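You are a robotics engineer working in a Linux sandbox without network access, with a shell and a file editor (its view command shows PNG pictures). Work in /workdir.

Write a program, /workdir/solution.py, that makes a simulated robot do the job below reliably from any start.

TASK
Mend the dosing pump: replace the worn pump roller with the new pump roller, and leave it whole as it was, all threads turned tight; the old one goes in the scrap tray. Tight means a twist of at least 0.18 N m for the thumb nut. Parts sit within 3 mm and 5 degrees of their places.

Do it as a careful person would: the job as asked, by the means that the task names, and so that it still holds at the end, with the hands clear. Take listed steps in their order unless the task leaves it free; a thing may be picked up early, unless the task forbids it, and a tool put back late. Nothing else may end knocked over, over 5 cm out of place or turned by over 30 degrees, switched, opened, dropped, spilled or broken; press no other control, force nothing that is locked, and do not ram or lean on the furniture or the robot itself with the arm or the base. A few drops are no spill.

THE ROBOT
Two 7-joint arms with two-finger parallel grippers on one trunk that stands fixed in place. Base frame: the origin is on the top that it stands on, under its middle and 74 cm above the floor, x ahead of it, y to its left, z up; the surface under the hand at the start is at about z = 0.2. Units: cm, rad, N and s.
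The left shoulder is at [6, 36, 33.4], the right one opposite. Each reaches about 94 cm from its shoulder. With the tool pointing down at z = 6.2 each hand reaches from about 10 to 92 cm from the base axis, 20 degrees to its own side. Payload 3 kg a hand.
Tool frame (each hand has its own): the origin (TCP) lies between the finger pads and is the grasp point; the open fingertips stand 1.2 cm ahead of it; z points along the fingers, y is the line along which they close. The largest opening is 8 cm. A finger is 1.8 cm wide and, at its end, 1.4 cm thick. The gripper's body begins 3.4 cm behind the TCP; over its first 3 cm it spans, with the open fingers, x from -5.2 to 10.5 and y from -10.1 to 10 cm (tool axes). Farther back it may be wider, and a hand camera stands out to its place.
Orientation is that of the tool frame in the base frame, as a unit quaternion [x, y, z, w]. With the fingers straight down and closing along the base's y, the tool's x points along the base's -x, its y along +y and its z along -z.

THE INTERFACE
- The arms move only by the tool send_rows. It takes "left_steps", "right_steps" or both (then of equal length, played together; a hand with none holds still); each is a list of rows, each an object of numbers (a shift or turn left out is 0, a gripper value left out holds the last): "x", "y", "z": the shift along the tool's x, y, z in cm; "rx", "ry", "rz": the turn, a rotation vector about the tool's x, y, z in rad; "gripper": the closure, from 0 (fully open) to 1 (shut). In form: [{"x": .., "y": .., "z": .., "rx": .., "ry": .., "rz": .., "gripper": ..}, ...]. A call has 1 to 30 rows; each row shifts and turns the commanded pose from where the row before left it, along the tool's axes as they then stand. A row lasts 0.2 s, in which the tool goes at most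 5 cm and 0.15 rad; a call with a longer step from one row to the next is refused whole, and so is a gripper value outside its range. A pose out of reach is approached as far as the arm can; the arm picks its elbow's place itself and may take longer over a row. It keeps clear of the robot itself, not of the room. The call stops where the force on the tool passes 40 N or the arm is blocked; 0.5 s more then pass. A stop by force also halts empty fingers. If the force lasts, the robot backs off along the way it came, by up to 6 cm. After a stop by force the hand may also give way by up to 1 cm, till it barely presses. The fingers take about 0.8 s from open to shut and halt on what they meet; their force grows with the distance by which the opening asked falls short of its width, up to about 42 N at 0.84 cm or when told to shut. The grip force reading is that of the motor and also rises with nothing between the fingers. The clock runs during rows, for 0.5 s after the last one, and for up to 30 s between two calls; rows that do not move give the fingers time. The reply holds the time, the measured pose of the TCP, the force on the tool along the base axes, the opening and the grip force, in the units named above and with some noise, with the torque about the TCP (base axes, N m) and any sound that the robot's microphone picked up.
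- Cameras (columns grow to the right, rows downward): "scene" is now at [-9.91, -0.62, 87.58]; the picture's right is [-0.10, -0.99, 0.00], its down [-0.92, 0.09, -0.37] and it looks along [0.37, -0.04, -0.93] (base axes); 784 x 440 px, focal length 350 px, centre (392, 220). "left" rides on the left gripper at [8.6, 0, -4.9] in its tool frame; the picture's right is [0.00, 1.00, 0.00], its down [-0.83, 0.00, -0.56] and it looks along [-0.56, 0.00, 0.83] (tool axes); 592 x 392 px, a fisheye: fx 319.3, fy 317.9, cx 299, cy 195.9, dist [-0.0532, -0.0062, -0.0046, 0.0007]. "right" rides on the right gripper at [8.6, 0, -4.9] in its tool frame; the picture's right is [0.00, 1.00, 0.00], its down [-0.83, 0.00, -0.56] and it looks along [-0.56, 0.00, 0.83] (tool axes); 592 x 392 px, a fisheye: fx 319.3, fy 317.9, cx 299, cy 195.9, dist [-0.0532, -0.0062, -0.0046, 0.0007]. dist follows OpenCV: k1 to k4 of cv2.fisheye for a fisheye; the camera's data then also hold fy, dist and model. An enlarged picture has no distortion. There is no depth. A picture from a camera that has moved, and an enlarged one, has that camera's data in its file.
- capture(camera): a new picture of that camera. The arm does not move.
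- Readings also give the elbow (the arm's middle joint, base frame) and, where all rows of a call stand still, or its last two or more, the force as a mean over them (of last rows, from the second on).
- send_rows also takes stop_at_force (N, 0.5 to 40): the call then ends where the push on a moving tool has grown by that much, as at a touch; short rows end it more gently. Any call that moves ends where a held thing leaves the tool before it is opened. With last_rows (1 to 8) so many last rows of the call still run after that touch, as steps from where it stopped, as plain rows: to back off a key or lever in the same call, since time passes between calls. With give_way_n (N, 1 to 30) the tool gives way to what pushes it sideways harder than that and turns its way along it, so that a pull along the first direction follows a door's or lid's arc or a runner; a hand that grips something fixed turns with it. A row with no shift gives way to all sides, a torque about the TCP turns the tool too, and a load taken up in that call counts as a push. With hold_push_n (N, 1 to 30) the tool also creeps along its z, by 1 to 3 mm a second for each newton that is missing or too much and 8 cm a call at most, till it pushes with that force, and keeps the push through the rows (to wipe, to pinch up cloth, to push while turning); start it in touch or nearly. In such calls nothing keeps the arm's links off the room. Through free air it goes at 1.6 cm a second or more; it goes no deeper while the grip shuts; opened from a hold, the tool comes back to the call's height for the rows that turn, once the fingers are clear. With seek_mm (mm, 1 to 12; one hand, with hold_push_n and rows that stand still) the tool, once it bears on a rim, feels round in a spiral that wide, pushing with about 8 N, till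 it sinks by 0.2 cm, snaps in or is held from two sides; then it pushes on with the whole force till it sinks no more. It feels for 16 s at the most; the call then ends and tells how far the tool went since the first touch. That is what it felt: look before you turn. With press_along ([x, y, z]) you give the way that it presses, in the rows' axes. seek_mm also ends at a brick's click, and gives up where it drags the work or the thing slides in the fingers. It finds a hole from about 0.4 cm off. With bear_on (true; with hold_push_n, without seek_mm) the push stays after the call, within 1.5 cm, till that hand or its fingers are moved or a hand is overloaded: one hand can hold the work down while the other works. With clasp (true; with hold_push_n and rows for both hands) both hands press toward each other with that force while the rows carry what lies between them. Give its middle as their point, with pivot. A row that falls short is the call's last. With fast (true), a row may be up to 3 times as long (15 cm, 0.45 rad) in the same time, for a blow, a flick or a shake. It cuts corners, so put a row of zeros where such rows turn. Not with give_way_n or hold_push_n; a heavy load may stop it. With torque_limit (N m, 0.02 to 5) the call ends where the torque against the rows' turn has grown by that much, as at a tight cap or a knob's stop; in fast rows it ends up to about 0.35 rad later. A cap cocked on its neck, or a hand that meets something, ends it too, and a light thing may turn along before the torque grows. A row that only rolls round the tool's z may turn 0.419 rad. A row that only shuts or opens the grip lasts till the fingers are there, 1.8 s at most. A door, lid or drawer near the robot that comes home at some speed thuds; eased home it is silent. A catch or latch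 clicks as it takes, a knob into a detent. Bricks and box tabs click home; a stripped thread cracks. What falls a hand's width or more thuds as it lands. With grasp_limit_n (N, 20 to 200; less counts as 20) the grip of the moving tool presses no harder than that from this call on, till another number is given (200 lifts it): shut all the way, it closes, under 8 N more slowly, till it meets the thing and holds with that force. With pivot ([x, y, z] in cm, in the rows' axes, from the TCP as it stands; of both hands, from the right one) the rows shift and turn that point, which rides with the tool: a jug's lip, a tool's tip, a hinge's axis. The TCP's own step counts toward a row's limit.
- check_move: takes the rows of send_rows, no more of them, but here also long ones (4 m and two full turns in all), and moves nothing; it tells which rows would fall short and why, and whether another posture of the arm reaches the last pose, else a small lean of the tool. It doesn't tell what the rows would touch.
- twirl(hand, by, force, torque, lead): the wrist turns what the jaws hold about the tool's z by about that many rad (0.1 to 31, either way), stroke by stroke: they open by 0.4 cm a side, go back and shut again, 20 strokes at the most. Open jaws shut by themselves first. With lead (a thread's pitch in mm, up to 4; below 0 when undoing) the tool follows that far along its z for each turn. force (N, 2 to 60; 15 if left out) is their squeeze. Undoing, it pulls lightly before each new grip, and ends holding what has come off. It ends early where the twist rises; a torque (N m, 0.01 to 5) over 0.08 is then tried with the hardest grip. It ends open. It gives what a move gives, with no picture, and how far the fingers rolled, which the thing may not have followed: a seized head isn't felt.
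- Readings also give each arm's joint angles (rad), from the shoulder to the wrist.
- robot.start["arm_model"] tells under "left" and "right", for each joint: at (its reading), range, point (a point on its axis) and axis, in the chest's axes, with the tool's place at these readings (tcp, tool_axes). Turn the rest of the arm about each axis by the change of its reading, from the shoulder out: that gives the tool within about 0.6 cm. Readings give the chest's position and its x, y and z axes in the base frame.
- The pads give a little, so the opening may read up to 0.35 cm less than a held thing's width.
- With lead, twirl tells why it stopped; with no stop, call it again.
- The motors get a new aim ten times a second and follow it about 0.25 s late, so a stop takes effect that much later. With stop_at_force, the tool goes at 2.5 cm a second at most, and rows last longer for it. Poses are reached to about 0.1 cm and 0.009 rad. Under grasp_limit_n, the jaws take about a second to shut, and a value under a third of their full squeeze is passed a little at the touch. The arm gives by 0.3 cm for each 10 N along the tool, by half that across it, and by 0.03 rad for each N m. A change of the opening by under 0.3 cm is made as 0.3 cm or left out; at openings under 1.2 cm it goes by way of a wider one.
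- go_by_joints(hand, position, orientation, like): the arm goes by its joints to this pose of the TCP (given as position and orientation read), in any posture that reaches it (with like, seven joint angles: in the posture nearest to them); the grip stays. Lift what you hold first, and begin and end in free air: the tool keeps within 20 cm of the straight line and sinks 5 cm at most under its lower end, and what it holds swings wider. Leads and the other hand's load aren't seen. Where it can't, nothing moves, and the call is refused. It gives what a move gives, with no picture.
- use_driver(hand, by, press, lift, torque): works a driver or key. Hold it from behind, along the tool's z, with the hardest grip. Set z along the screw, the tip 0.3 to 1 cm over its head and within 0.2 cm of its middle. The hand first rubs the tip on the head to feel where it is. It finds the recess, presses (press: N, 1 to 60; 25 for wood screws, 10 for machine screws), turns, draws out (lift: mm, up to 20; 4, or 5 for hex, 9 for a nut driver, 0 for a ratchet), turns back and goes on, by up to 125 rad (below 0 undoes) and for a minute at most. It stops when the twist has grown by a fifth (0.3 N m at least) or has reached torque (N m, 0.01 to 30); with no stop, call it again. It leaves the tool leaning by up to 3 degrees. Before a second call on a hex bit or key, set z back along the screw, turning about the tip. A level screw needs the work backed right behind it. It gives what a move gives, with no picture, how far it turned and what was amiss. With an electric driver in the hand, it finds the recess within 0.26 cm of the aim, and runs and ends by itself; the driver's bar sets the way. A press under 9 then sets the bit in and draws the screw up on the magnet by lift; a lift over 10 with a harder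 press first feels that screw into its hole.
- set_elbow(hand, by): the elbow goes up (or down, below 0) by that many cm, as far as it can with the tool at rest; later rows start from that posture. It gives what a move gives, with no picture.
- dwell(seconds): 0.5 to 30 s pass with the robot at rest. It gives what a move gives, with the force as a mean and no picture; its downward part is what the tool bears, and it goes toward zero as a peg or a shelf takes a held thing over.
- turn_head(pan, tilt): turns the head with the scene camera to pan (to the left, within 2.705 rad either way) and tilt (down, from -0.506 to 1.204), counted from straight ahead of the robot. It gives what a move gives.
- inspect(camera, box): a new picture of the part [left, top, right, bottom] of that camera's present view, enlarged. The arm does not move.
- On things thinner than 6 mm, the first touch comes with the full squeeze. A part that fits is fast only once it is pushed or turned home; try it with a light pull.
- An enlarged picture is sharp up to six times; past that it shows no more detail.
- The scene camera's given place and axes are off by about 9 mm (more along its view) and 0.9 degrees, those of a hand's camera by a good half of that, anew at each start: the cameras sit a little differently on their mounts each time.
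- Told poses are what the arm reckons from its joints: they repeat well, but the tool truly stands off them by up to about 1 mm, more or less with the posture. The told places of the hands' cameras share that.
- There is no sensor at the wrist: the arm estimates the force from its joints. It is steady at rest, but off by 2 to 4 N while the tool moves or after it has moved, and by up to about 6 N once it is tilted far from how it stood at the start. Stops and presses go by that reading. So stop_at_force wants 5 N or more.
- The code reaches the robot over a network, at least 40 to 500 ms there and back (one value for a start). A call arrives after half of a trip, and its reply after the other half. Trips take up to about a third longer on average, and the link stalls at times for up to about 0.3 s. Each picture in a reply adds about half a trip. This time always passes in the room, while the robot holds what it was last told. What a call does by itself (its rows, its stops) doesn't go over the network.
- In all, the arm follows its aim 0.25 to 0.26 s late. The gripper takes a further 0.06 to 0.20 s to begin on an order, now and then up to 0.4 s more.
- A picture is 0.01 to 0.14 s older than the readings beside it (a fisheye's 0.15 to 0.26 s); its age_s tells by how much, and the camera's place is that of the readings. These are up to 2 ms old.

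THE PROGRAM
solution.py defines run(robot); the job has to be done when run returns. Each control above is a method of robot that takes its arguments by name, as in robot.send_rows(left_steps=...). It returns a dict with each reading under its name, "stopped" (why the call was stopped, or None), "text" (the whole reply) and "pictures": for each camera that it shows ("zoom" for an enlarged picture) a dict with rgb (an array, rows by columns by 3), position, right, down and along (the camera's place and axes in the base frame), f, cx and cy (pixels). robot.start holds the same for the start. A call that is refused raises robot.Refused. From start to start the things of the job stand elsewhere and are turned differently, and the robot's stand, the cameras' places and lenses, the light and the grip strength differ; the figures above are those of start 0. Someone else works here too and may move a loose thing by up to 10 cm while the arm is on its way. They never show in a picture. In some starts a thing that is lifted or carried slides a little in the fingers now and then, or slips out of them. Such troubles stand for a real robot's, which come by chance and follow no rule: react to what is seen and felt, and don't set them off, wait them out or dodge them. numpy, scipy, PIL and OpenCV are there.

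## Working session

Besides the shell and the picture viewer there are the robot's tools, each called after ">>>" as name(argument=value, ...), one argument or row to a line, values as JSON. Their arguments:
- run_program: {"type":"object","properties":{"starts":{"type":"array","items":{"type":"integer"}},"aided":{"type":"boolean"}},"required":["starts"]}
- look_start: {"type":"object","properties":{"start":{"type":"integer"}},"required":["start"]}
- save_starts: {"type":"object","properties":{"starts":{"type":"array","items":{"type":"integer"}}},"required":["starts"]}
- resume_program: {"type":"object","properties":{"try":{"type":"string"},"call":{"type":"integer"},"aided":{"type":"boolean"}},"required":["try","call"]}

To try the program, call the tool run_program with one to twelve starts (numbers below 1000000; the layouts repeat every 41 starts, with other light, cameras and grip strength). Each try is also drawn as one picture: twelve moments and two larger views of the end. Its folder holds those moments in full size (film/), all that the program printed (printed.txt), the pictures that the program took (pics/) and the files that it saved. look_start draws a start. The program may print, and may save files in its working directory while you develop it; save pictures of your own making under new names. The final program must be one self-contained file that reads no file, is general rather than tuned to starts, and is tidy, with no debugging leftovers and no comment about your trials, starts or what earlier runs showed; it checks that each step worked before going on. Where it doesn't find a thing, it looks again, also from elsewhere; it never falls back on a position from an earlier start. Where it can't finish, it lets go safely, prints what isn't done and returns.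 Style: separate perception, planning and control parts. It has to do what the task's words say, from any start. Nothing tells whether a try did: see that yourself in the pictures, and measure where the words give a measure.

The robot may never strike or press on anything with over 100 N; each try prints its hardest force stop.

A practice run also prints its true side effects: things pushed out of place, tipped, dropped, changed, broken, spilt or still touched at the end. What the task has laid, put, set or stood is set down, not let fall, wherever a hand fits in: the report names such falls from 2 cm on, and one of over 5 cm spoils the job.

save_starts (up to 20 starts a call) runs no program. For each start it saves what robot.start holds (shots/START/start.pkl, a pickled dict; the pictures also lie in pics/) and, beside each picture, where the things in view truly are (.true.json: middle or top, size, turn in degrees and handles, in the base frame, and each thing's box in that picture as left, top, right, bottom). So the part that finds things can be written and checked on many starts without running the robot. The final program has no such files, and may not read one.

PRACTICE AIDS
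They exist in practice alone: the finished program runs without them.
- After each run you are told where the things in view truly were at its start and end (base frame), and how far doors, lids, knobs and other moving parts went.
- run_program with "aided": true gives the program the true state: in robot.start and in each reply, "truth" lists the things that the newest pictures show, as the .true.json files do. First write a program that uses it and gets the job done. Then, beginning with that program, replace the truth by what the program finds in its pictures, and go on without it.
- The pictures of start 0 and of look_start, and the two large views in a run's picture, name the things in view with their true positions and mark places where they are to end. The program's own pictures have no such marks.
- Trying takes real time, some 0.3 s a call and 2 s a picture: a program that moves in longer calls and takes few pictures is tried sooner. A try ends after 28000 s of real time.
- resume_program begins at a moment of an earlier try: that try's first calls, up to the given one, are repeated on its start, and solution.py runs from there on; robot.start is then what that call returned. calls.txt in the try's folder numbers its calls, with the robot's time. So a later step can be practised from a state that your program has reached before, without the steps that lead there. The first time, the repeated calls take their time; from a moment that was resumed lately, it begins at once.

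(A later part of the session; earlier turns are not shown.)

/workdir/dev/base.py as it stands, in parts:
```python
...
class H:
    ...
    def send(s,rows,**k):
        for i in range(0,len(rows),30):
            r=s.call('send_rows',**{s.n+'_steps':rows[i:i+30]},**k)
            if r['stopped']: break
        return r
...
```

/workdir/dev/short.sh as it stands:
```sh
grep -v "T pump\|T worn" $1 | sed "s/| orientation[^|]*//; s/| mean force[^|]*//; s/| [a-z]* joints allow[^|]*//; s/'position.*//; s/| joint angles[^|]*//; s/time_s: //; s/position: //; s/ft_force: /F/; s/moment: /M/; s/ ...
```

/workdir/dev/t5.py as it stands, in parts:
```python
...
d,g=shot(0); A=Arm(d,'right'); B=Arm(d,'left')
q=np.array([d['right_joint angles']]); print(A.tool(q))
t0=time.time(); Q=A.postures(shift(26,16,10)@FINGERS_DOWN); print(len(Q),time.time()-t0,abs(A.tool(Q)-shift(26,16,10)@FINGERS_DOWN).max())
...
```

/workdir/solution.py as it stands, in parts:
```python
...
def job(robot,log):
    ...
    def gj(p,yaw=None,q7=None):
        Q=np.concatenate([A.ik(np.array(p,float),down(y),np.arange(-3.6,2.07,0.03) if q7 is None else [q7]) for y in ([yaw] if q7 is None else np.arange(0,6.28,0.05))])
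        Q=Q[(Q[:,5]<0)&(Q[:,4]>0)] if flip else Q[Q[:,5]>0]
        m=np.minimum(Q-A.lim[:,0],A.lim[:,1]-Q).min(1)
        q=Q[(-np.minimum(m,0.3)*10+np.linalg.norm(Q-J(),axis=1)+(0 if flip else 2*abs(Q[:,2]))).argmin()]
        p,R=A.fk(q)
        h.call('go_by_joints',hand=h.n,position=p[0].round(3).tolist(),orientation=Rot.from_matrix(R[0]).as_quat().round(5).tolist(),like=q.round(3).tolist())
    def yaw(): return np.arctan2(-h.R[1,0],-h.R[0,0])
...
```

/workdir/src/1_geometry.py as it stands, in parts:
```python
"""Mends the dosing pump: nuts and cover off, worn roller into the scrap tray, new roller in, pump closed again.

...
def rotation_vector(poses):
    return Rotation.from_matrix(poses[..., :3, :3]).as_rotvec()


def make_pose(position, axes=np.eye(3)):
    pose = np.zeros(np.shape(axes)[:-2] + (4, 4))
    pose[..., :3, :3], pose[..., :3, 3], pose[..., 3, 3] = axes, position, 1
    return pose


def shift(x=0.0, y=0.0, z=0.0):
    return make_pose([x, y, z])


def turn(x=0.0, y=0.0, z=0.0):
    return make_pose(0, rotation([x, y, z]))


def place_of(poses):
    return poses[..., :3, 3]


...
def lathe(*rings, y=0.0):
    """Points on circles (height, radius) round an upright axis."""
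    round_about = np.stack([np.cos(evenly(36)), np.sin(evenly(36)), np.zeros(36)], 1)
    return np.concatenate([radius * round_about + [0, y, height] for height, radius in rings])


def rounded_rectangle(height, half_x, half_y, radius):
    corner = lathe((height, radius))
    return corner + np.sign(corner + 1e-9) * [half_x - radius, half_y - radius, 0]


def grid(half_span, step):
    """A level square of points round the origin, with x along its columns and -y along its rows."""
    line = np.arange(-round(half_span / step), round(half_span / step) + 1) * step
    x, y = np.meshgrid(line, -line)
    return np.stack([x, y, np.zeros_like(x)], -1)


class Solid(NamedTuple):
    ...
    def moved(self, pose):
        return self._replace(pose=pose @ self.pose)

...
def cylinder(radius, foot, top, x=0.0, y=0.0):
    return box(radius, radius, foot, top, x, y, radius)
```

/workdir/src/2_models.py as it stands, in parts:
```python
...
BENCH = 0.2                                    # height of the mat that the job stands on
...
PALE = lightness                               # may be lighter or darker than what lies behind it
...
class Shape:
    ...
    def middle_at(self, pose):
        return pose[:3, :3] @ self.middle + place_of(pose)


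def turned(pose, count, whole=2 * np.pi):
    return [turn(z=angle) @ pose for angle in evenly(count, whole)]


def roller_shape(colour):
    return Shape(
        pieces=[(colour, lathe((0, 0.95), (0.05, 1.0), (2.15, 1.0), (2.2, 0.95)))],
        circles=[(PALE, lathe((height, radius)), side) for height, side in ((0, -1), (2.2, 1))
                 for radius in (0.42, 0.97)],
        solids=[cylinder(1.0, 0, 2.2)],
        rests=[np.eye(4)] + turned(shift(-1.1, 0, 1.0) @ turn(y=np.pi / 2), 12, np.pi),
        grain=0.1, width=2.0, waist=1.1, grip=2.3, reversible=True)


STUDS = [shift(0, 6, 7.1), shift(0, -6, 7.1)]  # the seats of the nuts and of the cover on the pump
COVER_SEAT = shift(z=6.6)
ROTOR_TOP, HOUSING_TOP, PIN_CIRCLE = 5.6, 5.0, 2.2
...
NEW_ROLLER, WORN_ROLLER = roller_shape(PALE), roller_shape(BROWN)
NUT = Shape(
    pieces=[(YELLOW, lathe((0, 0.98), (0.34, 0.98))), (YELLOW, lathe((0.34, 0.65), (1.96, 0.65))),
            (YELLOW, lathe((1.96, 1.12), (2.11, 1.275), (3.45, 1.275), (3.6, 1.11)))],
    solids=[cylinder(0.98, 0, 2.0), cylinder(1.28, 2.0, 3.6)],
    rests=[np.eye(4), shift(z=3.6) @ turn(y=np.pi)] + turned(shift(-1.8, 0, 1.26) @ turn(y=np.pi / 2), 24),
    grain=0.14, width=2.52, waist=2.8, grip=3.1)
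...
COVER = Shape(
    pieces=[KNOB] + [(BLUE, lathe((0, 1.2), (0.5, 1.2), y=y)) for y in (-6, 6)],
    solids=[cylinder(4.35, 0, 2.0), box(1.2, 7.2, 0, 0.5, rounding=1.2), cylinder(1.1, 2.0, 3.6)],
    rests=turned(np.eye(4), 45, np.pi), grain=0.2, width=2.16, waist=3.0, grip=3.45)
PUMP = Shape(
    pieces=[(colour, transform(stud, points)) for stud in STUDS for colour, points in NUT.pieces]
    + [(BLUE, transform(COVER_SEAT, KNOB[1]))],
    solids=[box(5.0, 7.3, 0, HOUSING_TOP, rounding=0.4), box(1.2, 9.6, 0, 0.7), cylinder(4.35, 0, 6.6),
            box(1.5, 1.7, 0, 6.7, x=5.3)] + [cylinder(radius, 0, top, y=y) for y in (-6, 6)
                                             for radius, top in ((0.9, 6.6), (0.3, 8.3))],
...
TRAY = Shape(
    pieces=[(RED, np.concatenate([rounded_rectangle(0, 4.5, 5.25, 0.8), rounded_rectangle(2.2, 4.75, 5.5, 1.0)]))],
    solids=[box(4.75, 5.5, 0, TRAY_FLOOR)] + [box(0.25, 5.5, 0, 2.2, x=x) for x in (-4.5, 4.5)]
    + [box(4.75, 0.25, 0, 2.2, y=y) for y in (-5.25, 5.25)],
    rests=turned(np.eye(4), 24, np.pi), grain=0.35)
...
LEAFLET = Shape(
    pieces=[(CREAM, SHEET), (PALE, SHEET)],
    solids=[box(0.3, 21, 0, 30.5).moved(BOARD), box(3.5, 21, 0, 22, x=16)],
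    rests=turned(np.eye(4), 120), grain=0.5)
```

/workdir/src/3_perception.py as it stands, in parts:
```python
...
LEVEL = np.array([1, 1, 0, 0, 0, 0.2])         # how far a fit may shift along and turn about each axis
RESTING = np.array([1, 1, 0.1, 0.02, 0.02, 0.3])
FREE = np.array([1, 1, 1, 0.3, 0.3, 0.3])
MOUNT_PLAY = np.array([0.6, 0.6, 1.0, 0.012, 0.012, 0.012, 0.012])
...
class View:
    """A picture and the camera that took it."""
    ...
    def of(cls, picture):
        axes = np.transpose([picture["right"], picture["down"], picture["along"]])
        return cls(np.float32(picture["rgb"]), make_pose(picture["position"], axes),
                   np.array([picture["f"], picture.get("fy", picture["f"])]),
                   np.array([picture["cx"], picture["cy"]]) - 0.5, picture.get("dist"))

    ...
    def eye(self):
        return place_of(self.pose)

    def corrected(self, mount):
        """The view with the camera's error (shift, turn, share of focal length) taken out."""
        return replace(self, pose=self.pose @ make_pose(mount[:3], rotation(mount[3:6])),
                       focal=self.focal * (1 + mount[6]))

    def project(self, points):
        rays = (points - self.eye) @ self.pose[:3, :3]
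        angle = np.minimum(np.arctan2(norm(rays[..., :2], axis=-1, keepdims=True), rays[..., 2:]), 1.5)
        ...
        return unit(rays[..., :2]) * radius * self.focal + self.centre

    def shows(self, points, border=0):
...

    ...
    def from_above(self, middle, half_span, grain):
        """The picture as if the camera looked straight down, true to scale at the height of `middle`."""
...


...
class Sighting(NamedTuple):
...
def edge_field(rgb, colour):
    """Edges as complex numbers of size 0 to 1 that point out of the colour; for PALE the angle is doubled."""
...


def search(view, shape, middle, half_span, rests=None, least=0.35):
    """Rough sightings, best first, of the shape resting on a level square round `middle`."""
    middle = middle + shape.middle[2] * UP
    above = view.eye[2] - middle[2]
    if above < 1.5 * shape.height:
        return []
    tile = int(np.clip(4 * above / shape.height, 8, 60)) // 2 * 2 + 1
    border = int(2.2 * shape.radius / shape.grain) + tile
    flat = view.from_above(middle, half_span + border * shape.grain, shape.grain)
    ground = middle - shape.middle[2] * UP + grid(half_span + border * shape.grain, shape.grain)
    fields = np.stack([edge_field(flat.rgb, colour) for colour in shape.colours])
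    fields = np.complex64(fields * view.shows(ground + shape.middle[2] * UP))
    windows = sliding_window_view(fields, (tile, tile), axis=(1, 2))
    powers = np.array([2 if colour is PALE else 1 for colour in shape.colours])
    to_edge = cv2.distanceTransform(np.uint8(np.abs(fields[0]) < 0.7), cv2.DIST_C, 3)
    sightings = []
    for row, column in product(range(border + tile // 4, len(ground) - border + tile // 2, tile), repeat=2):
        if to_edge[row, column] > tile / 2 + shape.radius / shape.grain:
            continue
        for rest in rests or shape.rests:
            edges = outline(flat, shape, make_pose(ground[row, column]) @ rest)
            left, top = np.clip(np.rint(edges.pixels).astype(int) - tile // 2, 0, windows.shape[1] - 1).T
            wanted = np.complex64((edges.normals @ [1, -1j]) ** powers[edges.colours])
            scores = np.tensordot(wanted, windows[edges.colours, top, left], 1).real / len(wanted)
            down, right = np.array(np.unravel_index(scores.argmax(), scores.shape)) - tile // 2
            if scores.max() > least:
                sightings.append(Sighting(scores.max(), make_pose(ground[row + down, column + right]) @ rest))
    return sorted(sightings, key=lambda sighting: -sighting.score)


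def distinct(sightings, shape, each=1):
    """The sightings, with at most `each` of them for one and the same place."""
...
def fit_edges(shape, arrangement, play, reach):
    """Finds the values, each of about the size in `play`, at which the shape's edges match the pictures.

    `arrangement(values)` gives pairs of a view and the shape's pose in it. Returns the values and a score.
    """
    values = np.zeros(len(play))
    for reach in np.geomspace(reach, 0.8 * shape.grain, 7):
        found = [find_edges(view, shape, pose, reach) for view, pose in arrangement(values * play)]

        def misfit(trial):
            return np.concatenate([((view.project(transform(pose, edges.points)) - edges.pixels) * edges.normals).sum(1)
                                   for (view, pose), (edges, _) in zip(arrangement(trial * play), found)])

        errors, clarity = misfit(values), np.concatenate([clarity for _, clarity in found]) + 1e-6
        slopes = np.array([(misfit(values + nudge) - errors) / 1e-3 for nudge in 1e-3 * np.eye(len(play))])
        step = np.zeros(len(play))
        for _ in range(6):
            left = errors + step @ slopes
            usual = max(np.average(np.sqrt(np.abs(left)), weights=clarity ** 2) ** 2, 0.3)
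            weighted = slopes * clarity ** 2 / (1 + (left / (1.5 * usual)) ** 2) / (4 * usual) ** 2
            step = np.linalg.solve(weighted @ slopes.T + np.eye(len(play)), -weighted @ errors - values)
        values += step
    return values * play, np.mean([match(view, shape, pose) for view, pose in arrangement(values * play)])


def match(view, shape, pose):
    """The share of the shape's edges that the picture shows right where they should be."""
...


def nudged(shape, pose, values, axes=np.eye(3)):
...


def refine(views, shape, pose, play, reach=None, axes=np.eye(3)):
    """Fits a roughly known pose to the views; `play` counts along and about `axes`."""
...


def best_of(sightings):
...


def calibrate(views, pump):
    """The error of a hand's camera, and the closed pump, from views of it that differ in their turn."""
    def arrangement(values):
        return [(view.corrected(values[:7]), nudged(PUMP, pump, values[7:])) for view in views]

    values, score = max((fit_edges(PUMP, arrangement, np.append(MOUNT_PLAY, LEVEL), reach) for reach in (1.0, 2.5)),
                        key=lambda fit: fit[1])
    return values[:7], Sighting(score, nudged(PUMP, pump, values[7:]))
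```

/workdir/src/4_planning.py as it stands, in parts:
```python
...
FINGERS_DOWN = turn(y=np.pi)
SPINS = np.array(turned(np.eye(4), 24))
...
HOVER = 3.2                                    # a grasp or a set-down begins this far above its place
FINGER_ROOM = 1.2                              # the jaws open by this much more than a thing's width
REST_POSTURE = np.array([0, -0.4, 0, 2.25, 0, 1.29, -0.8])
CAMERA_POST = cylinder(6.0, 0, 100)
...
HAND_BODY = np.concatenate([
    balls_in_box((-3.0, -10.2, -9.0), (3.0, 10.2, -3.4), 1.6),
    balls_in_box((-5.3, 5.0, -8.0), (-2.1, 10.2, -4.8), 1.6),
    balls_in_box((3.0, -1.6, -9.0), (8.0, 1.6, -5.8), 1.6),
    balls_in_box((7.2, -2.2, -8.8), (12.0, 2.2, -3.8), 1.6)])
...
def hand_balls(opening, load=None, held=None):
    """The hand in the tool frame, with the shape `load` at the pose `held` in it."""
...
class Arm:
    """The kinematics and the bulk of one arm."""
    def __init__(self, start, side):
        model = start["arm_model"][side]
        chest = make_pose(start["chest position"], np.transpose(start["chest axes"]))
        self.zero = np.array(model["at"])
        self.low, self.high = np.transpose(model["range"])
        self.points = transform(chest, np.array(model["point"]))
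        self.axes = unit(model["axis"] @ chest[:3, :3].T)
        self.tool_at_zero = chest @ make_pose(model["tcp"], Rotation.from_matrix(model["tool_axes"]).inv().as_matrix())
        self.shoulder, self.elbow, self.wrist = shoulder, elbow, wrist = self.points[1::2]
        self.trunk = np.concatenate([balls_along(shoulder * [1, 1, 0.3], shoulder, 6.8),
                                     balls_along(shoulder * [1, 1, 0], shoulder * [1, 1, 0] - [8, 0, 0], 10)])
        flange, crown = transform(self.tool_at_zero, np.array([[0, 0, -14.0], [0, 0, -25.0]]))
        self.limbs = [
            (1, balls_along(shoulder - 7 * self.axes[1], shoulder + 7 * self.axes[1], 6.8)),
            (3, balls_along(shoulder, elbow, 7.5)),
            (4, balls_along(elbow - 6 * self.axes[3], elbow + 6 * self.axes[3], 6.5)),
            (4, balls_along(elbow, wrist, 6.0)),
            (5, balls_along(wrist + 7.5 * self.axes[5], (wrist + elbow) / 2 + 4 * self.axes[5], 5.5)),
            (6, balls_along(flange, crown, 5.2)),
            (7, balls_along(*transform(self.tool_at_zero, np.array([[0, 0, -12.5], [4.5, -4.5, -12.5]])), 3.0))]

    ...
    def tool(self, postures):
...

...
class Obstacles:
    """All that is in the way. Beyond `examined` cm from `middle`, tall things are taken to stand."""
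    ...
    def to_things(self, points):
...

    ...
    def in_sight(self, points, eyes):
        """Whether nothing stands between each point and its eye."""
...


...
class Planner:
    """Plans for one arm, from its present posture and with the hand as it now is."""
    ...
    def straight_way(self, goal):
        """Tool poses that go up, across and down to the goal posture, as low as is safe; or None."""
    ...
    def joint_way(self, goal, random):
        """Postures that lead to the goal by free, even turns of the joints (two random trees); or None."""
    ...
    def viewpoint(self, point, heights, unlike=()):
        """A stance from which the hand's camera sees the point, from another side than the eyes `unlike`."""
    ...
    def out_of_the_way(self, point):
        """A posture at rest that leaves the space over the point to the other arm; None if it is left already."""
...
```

```bash
cd /workdir; python - <<'E'
p='src/3_perception.py'; s=open(p).read()
a=s.index("def calibrate(")
s=s[:a]+'''def spot(view, shape, middle, half_span, play=RESTING, rests=None, possible=bool):
    """The best sighting in one view of a thing that rests near `middle`."""
    rough = filter(possible, search(view, shape, middle, half_span, rests))
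    return best_of(refine([view], shape, sighting.pose, play) for sighting in islice(distinct(rough, shape, 2), 4))


def calibrate(views, shape, poses):
    """The error of a hand's camera, and the true sighting, from where each view makes a resting thing appear."""
    system = np.concatenate([np.hstack([-view.pose[:3, :3], np.eye(3, 2)]) for view in views])
    appears = [refine([view], shape, pose, FREE * [2, 2, 2, 0, 0, 1]).pose for view, pose in zip(views, poses)]
    offsets = np.concatenate([shape.middle_at(pose) - shape.middle_at(poses[0]) for pose in appears])
    rough = np.linalg.lstsq(system, offsets, rcond=None)[0]
    mount, pose = np.append(rough[:3], np.zeros(4)), shift(*rough[3:]) @ poses[0]

    def arrangement(values):
        return [(view.corrected(mount + values[:7]), nudged(shape, pose, values[7:])) for view in views]

    values, score = fit_edges(shape, arrangement, np.append(MOUNT_PLAY, LEVEL), 0.7)
    return mount + values[:7], Sighting(score, nudged(shape, pose, values[7:]))


def bare_radius(view, points):
    """How far round each of the points on the bench the view shows it bare."""
    middle, half_span, grain = points.mean(0), np.ptp(points, axis=0).max() / 2 + 8, 0.25
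    flat = view.from_above(middle, half_span, grain)
    grey = np.ptp(flat.rgb, axis=-1) < 0.3 * flat.rgb.max(-1) + 8
    bare = grey & (np.abs(edge_field(flat.rgb, PALE)) < 0.75) & view.shows(middle + grid(half_span, grain))
    columns, rows = np.rint(flat.project(points)).astype(int).T
    return grain * cv2.distanceTransform(np.uint8(bare), cv2.DIST_L2, 3)[rows, columns]


'''
s=s.replace("least=0.35","least=0.3")
open(p,'w').write(s)
p='src/2_models.py'; s=open(p).read()
s=s.replace("""        circles=[(PALE, lathe((height, radius)), side) for height, side in ((0, -1), (2.2, 1))
                 for radius in (0.42, 0.97)],""","""        circles=[(PALE, lathe((1.1 + side * depth, radius)), side) for side in (-1, 1)
                 for depth, radius in ((0.97, 0.31), (1.1, 0.97))],""")
s=s.replace("rounded_rectangle(0, 4.5, 5.25, 0.8), rounded_rectangle(2.2, 4.75, 5.5, 1.0)","rounded_rectangle(0, 4.3, 5.05, 1.0), rounded_rectangle(2.1, 4.65, 5.4, 1.2)")
s=s.replace("rests=turned(np.eye(4), 45, np.pi), grain=0.2,","rests=turned(np.eye(4), 30, np.pi), grain=0.25,")
open(p,'w').write(s)
E
cat >> src/4_planning.py <<'E'
class Places(NamedTuple):
    """Poses at which a thing may be put down, and what speaks against each."""
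    poses: np.ndarray
    costs: np.ndarray


def attitudes(shape, lying=False):
    """The ways to set a thing down on a level top at the origin: upright or nearly, or else on its side."""
    if lying:
        poses = np.array([spin @ shape.rests[-1] @ roll for spin in SPINS[::2] for roll in SPINS[::6]])
        return Places(poses, np.zeros(len(poses)))
    leans = {COVER: [0], NUT: [0, -0.15, 0.15]}.get(shape, [0, -0.17, 0.17, -0.35, 0.35])
    poses = np.concatenate([SPINS @ shift(z=abs(lean)) @ turn(y=lean) for lean in leans])
    return Places(poses, np.repeat(8 * np.abs(leans), len(SPINS)))


def spread_over(points, costs, places):
    return Places(np.concatenate([make_pose(point) @ places.poses for point in points]),
                  np.add.outer(costs, places.costs).ravel())


@dataclass(eq=False)
class Thing:
    name: str
    shape: Shape
    pose: np.ndarray = None                    # None while it is held or has to be looked for
    near: np.ndarray = None                    # where to begin looking for it


class Scene:
    """What is known of the things on the bench."""

    def __init__(self):
        self.pump, self.leaflet = Thing("pump", PUMP), Thing("leaflet", LEAFLET)
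        self.tray, self.cover = Thing("scrap tray", TRAY), Thing("cover", COVER)
        self.new_roller, self.worn_roller = Thing("new roller", NEW_ROLLER), Thing("worn roller", WORN_ROLLER)
        self.nuts = [Thing("first thumb nut", NUT), Thing("second thumb nut", NUT)]
        self.loose = [self.tray, self.cover, self.new_roller, self.worn_roller, *self.nuts]
        self.rotor = []                        # solids inside the pump
        self.examined = 38.0
        self.spots = self.bare = None          # points on the bench, and how far round each it was seen bare

    @property
    def middle(self):
        return place_of(self.pump.pose)

    def obstacles(self, balls, without=None):
        things = [thing for thing in [self.pump, self.leaflet, *self.loose] if thing.pose is not None]
        solids = [solid.moved(thing.pose) for thing in things if thing is not without for solid in thing.shape.solids]
        if self.leaflet.pose is None:
            return Obstacles([CAMERA_POST], balls, np.zeros(3), 0.0)
        return Obstacles(solids + self.rotor + [CAMERA_POST], balls, self.middle, self.examined)

    def free_places(self, thing, obstacles, arms, lying=False):
        """Bare places near the pump, within reach of the arms, at which the thing can be put aside."""
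        size = thing.shape.radius
        room = obstacles.to_things(self.spots + 0.5 * UP) - size
        costs = (0.1 * norm(self.spots - self.middle, axis=1) + 0.5 * np.maximum(5 - room, 0)
                 + 4 * np.maximum(1 - self.bare / min(size, 6), 0) + 100 * (room < 0.1 * (9 - size) ** 2 - 1))
        for arm in arms:
            reach = norm((self.spots - arm.shoulder)[:, :2], axis=1)
            costs += np.maximum(24 - reach, 0) + np.maximum(reach - 73, 0)
        chosen = []
        for index in costs.argsort():
            if len(chosen) < 10 and costs[index] < 100 and (norm(self.spots[chosen] - self.spots[index], axis=1) > 3).all():
                chosen.append(index)
        return spread_over(self.spots[chosen], costs[chosen], attitudes(thing.shape, lying))

    def in_tray(self, thing):
        offset = place_of(inv(self.tray.pose) @ make_pose(thing.shape.middle_at(thing.pose)))
        return (np.abs(offset) < [4.0, 4.7, 2.0]).all()


E
cat > src/5_control.py <<'E'
# ======================================================================================================
# Control
# ======================================================================================================

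TOUCH = 6.0                                    # N, the lightest push that the arm tells from its own noise
TIGHTENING = 0.3                               # N m, safely over the 0.18 N m that count as tight
PITCH = 1.0                                    # mm
ATTEMPTS = 10
SEEN = 0.5                                     # the least score at which a sighting is believed


class Setback(Exception):
    """A step has not worked."""


class Hand:
    """One arm with its gripper and its camera."""

    def __init__(self, robot, side):
        self.robot, self.side, self.readings = robot, side, robot.start
        self.arm = Arm(robot.start, side)
        self.mount = None                      # the camera's error, once it is measured
        self.load = self.held = None           # the thing in the jaws, and its pose in the tool frame
        self.load_width = 0.0

    def reading(self, name):
        return np.array(self.readings[f"{self.side}_{name}"])

    @property
    def pose(self):
        return make_pose(self.reading("position"), Rotation.from_quat(self.reading("orientation")).as_matrix())

    @property
    def posture(self):
        return self.reading("joint angles")

    @property
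    def width(self):
        return float(self.reading("width"))

    def balls(self):
        """The whole arm as it stands, as an obstacle."""
        middles, radii = self.arm.balls(self.posture[None], HAND_BODY)
        return np.concatenate([self.arm.trunk, np.column_stack([middles[0], radii])])

    def call(self, control, **arguments):
        """Runs a control and returns why it stopped, or "". Notices when the load is gone."""
        try:
            self.readings = getattr(self.robot, control)(**arguments)
        except self.robot.Refused as refusal:
            raise Setback(f"the robot refused {control}: {refusal}") from None
        stopped = self.readings["stopped"] or ""
        if self.load and ("left the tool" in stopped or self.width < 0.5 * self.load_width):
            lost, self.load = self.load, None
            lost.near = place_of(self.pose)
            self.open(lost.shape.width + FINGER_ROOM)
            raise Setback(f"the {lost.name} has slipped out of the fingers")
        return stopped

    def send(self, rows, **options):
        return self.call("send_rows", **{f"{self.side}_steps": rows}, **options)

    def paced(self, poses, pace):
        """The way from here through the poses, cut into steps that fit a row and go `pace` cm at most."""
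        poses = np.array([self.pose, *poses])
        steps = inv(poses[:-1]) @ poses[1:]
        lengths = np.maximum(norm(place_of(steps), axis=1) / pace, norm(rotation_vector(steps), axis=1) / 0.13)
        way = np.append(0, np.cumsum(lengths + 1e-6))
        at = np.linspace(0, way[-1], int(way[-1]) + 2)[1:]
        return make_pose(interp1d(way, place_of(poses), axis=0)(at),
                         Slerp(way, Rotation.from_matrix(poses[:, :3, :3]))(at).as_matrix())

    def rows(self, poses):
        steps = inv(np.array([self.pose, *poses[:-1]])) @ poses
        return [dict(zip(("x", "y", "z", "rx", "ry", "rz"), step))
                for step in np.hstack([place_of(steps), rotation_vector(steps)]).tolist()]

    def can_follow(self, poses):
        sparse = poses[np.unique(np.linspace(0, len(poses) - 1, 30).astype(int))]
        try:
            return "fall short" not in self.robot.check_move(**{f"{self.side}_steps": self.rows(sparse)})["text"]
        except self.robot.Refused:
            return False

    def follow(self, poses, pace=2.0, **options):
        """Moves the tool through the poses and returns why it stopped short, or ""."""
        poses = self.paced(poses, pace)
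        for first in range(0, len(poses), 30):
            stopped = self.send(self.rows(poses[first:first + 30]), **options)
            if stopped:
                return stopped
        return ""

    def move(self, *poses, pace=2.0, **options):
        """Moves the tool through free air."""
        stopped = self.follow(poses, pace, **options)
        if stopped:
            raise Setback(f"the {self.side} hand was stopped: {stopped}")

    def align(self, pose):
        """Moves the tool to a nearby pose, gently and as exactly as it can."""
        for _ in range(3):
            self.move(pose, pace=0.5, stop_at_force=2 * TOUCH)
            if norm(place_of(self.pose) - place_of(pose)) < 0.06:
                return
        if norm(place_of(self.pose) - place_of(pose)) > 0.25:
            raise Setback(f"the {self.side} hand does not get to its place")

    def swing(self, posture):
        pose = self.arm.tool(posture[None])[0]
        stopped = self.call("go_by_joints", hand=self.side, position=place_of(pose).tolist(),
                            orientation=Rotation.from_matrix(pose[:3, :3]).as_quat().tolist(), like=posture.tolist())
        if stopped:
            raise Setback(f"the {self.side} arm was stopped: {stopped}")

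    def open(self, opening):
        self.load = None
        self.send([{"gripper": 1 - opening / 8}, {}])

    def close(self):
        self.send([{"gripper": 1.0}, {}], grasp_limit_n=200)

    def carry(self, thing, pose):
        self.load, self.held, self.load_width = thing, inv(self.pose) @ pose, self.width
        thing.pose = None

    def let_go(self):
        thing, pose = self.load, self.pose @ self.held
        thing.pose, thing.near = pose, place_of(pose)
        self.load = None

    def picture(self):
        """What the camera shows once the arm has come to rest, with its error taken out if that is known."""
        self.call("dwell", seconds=0.5)
        view = View.of(self.robot.capture(camera=self.side)["pictures"][self.side])
        return view if self.mount is None else view.corrected(self.mount)


class Mover:
    """Takes either hand from place to place, clear of the things and of the other arm."""

    def __init__(self, robot, scene):
        self.scene = scene
        self.hands = [Hand(robot, "right"), Hand(robot, "left")]  # the one that works on the pump comes first
        self.random = np.random.default_rng(0)

    def other(self, hand):
        return self.hands[self.hands[0] is hand]

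    def planner(self, hand, without=None):
        balls = hand_balls(hand.width, hand.load and hand.load.shape, hand.held)
        return Planner(hand.arm, hand.posture, balls, self.scene.obstacles(self.other(hand).balls(), without))

    def travel(self, hand, posture):
        poses = self.planner(hand).straight_way(posture)
        if poses is not None and hand.can_follow(poses):
            hand.move(*poses)
            if np.abs(hand.posture - posture)[3:].max() < 0.4 and norm(place_of(hand.pose - poses[-1])) < 0.3:
                return
        postures = self.planner(hand).joint_way(posture, self.random)
        if postures is None:
            raise Setback(f"the {hand.side} arm finds no free way")
        for step in postures:
            hand.swing(step)

    def clear_the_way(self, hand, point):
        """Takes this hand's arm away from the space over the point."""
        posture = self.planner(hand).out_of_the_way(point)
        if posture is not None:
            self.travel(hand, posture)

    def choose_hand(self):
        """Puts first the hand that reaches both nuts with the least strain."""
        def strain(hand):
            poses = [self.scene.pump.pose @ stud @ shift(z=NUT.grip + HOVER) @ SPINS[::2] @ FINGERS_DOWN for stud in STUDS]
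            return max(hand.arm.strain(np.concatenate([hand.arm.postures(pose) for pose in each])).min(initial=np.inf)
                       for each in poses)
        self.hands.sort(key=strain)

    def withdraw(self, hand):
        if place_of(hand.pose)[2] < 30:
            x, y, _ = place_of(hand.pose) - hand.arm.shoulder
            self.travel(hand, REST_POSTURE + np.arctan2(y, x) * np.eye(7)[0])


class Scout:
    """Takes the cameras to where they are needed and keeps the scene up to date."""

    def __init__(self, robot, scene, mover):
        self.robot, self.scene, self.mover = robot, scene, mover
        self.head_view = View.of(robot.start["pictures"]["scene"])
        self.head_error = np.zeros(3)

    def face(self, point):
        x, y, z = point - self.head_view.eye
        self.robot.turn_head(pan=float(np.clip(np.arctan2(y, x), -2.7, 2.7)),
                             tilt=float(min(np.arctan2(-z, np.hypot(x, y)), 1.2)))
        self.robot.dwell(seconds=0.5)
        self.head_view = View.of(self.robot.capture(camera="scene")["pictures"]["scene"])

    def overview(self, point, half_span):
        """An enlarged view from the head of the bench round the point."""
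        size = np.array(self.head_view.rgb.shape[1::-1])
        half = size * min(half_span * self.head_view.focal[0] / norm(point - self.head_view.eye) / size[1], 0.5)
        middle = np.clip(self.head_view.project(point + self.head_error), half, size - half)
        corners = np.concatenate([middle - half, middle + half]).astype(int).tolist()
        view = View.of(self.robot.inspect(camera="scene", box=corners)["pictures"]["zoom"])
        return replace(view, pose=make_pose(-self.head_error) @ view.pose)

    def look(self, hand, point, heights, without=None, unlike=()):
        """Takes the hand to where its camera sees the point, and returns the view."""
        self.scene.examined = max(self.scene.examined, norm((point - self.scene.middle)[:2]) + 18)
        self.mover.clear_the_way(self.mover.other(hand), point)
        stance = self.mover.planner(hand, without).viewpoint(point, heights, [view.eye for view in unlike])
        if stance is None:
            raise Setback(f"the {hand.side} hand cannot look at {np.round(point)}")
        self.mover.travel(hand, stance.posture)
        return hand.picture()

    def find_pump(self):
        """Finds the pump, and the leaflet that faces it, from the head."""
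        ahead = np.array([35, 0, BENCH])
        for attempt, aside in enumerate((0, 40, -40, 0, 40, -40)):
            if attempt > 2:
                for hand in self.mover.hands:
                    self.mover.clear_the_way(hand, ahead + [0, aside, 0])
            if attempt > 0:
                self.face(ahead + [0, aside, 0])
            for rough in islice(distinct(search(self.head_view, PUMP, ahead, 75), PUMP), 3):
                pump = spot(self.overview(place_of(rough.pose), 16), PUMP, place_of(rough.pose), 3, LEVEL)
                if pump.score > SEEN:
                    self.note_pump(pump.pose)
                    self.mover.choose_hand()
                    return self.find_leaflet()
        raise Setback("the pump is not to be seen")

    def note_pump(self, pose):
        self.scene.pump.pose, self.scene.cover.pose = pose, pose @ COVER_SEAT
        self.scene.rotor = [cylinder(PIN_CIRCLE + 1, 0, ROTOR_TOP + 2.2).moved(pose)]
        for nut, stud in zip(self.scene.nuts, STUDS):
            nut.pose = pose @ stud

    def find_leaflet(self):
        def faces_pump(sighting):
            return place_of(inv(sighting.pose) @ self.scene.pump.pose)[0] < -6

        for hand in reversed(self.mover.hands):
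            self.mover.clear_the_way(hand, self.scene.middle)
            self.face(self.scene.middle)
            leaflet = spot(self.head_view, LEAFLET, self.scene.middle, 28, LEVEL, possible=faces_pump)
            if leaflet.score > SEEN:
                break
        if leaflet.pose is None:
            raise Setback("it is not to be seen where the leaflet stands")
        self.scene.leaflet.pose = leaflet.pose

    def calibrate(self, hand, thing, guess, aims):
        """Measures the error of the hand's camera, and the thing, in views of pairs (point, heights)."""
        views, poses = [], []
        for point, heights in aims:
            view = self.look(hand, point, heights, unlike=views)
            sighting = spot(view, thing.shape, place_of(guess) * [1, 1, 0] + BENCH * UP, 4)
            if sighting.pose is not None:
                views.append(view)
                poses.append(sighting.pose)
        if len(views) > 2:
            mount, sighting = calibrate(views, thing.shape, poses)
            if sighting.score > SEEN + 0.1:
                hand.mount, thing.pose = mount, sighting.pose
                return [view.corrected(mount) for view in views]
        raise Setback(f"the views of the {thing.name} do not agree")

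    def survey_pump(self):
        """Measures the pump, the leaflet and the bare bench round them from close by."""
        scene, hand = self.scene, self.mover.hands[0]
        knob, *nuts = (place_of(thing.pose) + 4 * UP for thing in [scene.cover, *scene.nuts])
        aims = [(knob, (8, 5, 3.2)), (knob, (8, 5, 3.2)), (nuts[0], (3.2,)), (nuts[1], (3.2,)), (knob, (3.2,))]
        views = self.calibrate(hand, scene.pump, scene.pump.pose, aims)
        self.note_pump(scene.pump.pose)
        from_head = spot(self.head_view, PUMP, scene.middle, 5, LEVEL)
        if from_head.score > SEEN:
            self.head_error = place_of(from_head.pose) - scene.middle
        views.append(replace(self.head_view, pose=make_pose(-self.head_error) @ self.head_view.pose))
        scene.leaflet.pose = refine(views[-1:], LEAFLET, make_pose(-self.head_error) @ scene.leaflet.pose, LEVEL).pose
        scene.spots = (scene.middle + grid(27, 1.5)).reshape(-1, 3)
        obstacles = scene.obstacles(np.concatenate([hand.balls()[:len(hand.arm.trunk) + 4] for hand in self.mover.hands]))
        scene.bare = np.max([bare_radius(view, scene.spots) * obstacles.in_sight(scene.spots, view.eye)
                             for view in views], 0)

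    def sightings(self, view, thing, point, half_span):
        """The poses near the point, on the bench or on the pump, at which the view may show the thing."""
        shape = thing.shape
        arms = [hand.balls() if norm(view.eye - place_of(hand.pose)) > 13 else hand.arm.trunk for hand in self.mover.hands]
        obstacles = self.scene.obstacles(np.concatenate(arms), without=thing)
        rough = search(view, shape, point * [1, 1, 0] + BENCH * UP, half_span)
        if shape is not TRAY and thing.near is not None and norm((point - self.scene.middle)[:2]) < half_span + 8:
            for level in (ROTOR_TOP, COVER_SEAT[2, 3], COVER_SEAT[2, 3] + 2):
                over = point * [1, 1, 0] if half_span < 8 else self.scene.middle * [1, 1, 0]
                rough += search(view, shape, over + (BENCH + level) * UP, min(half_span, 8))

        def possible(sighting):
            return obstacles.in_sight(shape.middle_at(sighting.pose) + (shape is TRAY) * 2 * UP, view.eye)

        rough = filter(possible, distinct(sorted(rough, key=lambda sighting: -sighting.score), shape, 3))
        fits = [refine([view], shape, sighting.pose, LOOSE) for sighting in islice(rough, 12)]
        return sorted(filter(possible, fits), key=lambda sighting: -sighting.score)

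    def examine(self, hand, thing, guess):
        """Looks at a likely pose from two sides; if the thing is there, notes its exact pose."""
        shape, thing.pose = thing.shape, guess
        heights = (9, 6, 4) if shape.radius < 4 else (11, 8, 5)
        if hand.mount is None:
            self.calibrate(hand, thing, guess, [(shape.middle_at(guess) + 2 * UP, heights)] * 4)
        first = self.look(hand, shape.middle_at(thing.pose) + shape.radius * 0 * UP, heights, thing)
        likely = self.sightings(first, thing, shape.middle_at(thing.pose), 3)[:3] + [refine([first], shape, thing.pose, LOOSE)]
        if best_of(likely).score > 0.7 * SEEN:
            thing.pose = best_of(likely).pose
            second = self.look(hand, shape.middle_at(thing.pose), heights, thing, [first])
            best = best_of(refine([first, second], shape, sighting.pose, FREE, 0.8) for sighting in likely)
            if best.score > SEEN and match(second, shape, best.pose) > 0.7 * SEEN:
                thing.pose = turned_like(shape, best.pose, guess)
                return True
        return False

    def guesses(self, thing):
        """Poses at which the thing may be: where it was, then what ever wider looks turn up."""
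        if thing.pose is not None:
            yield thing.pose
        near = (self.scene.middle if thing.near is None else thing.near) * [1, 1, 0] + BENCH * UP
        round_about = [near] + [near + place_of(spin @ shift(17)) for spin in SPINS[::4]]
        looks = [(partial(self.overview, point, 16), point) for point in round_about]
        looks += [(partial(self.look, self.mover.hands[0], point + UP, (20, 15, 11)), point) for point in round_about]
        if thing.near is not None:
            looks.insert(0, (self.mover.hands[0].picture, near))
        for look, point in looks:
            with suppress(Setback):
                found = distinct(self.sightings(look(), thing, point, 18), thing.shape)
                yield from (sighting.pose for sighting in islice(found, 2) if sighting.score > SEEN)

    def locate(self, thing):
        """Finds the thing and measures its pose from close by."""
        tried = []
        for guess in self.guesses(thing):
            middle = thing.shape.middle_at(guess)
            if sum(norm(middle - before) < 1.5 for before in tried) < 2:
                tried.append(middle)
                for hand in self.mover.hands:
                    if self.mover.planner(hand, thing).viewpoint(middle, (9, 6, 4)):
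                        if self.examine(hand, thing, guess):
                            return
                        break
            thing.pose = None
        raise Setback(f"the {thing.name} is not to be found")

    def confirm(self, hand, thing):
        """Makes sure that the thing below the hand is still where it was measured."""
        sighting = refine([hand.picture()], thing.shape, thing.pose, LEVEL)
        if sighting.score < 0.7 * SEEN or norm(place_of(sighting.pose - thing.pose)) > 0.3:
            raise Setback(f"the {thing.name} is no longer where it was")
        return sighting.pose

    def check_load(self, hand):
        """Measures how the load sits in the jaws."""
        view, shape = hand.picture(), hand.load.shape
        sighting = best_of(refine([view], shape, hand.pose @ hand.held, IN_JAWS, reach, hand.pose[:3, :3])
                           for reach in (0.3, 0.8))
        if sighting.score > 0.6 * SEEN:
            hand.held = inv(hand.pose) @ sighting.pose


E
```

```text
(no output)
```

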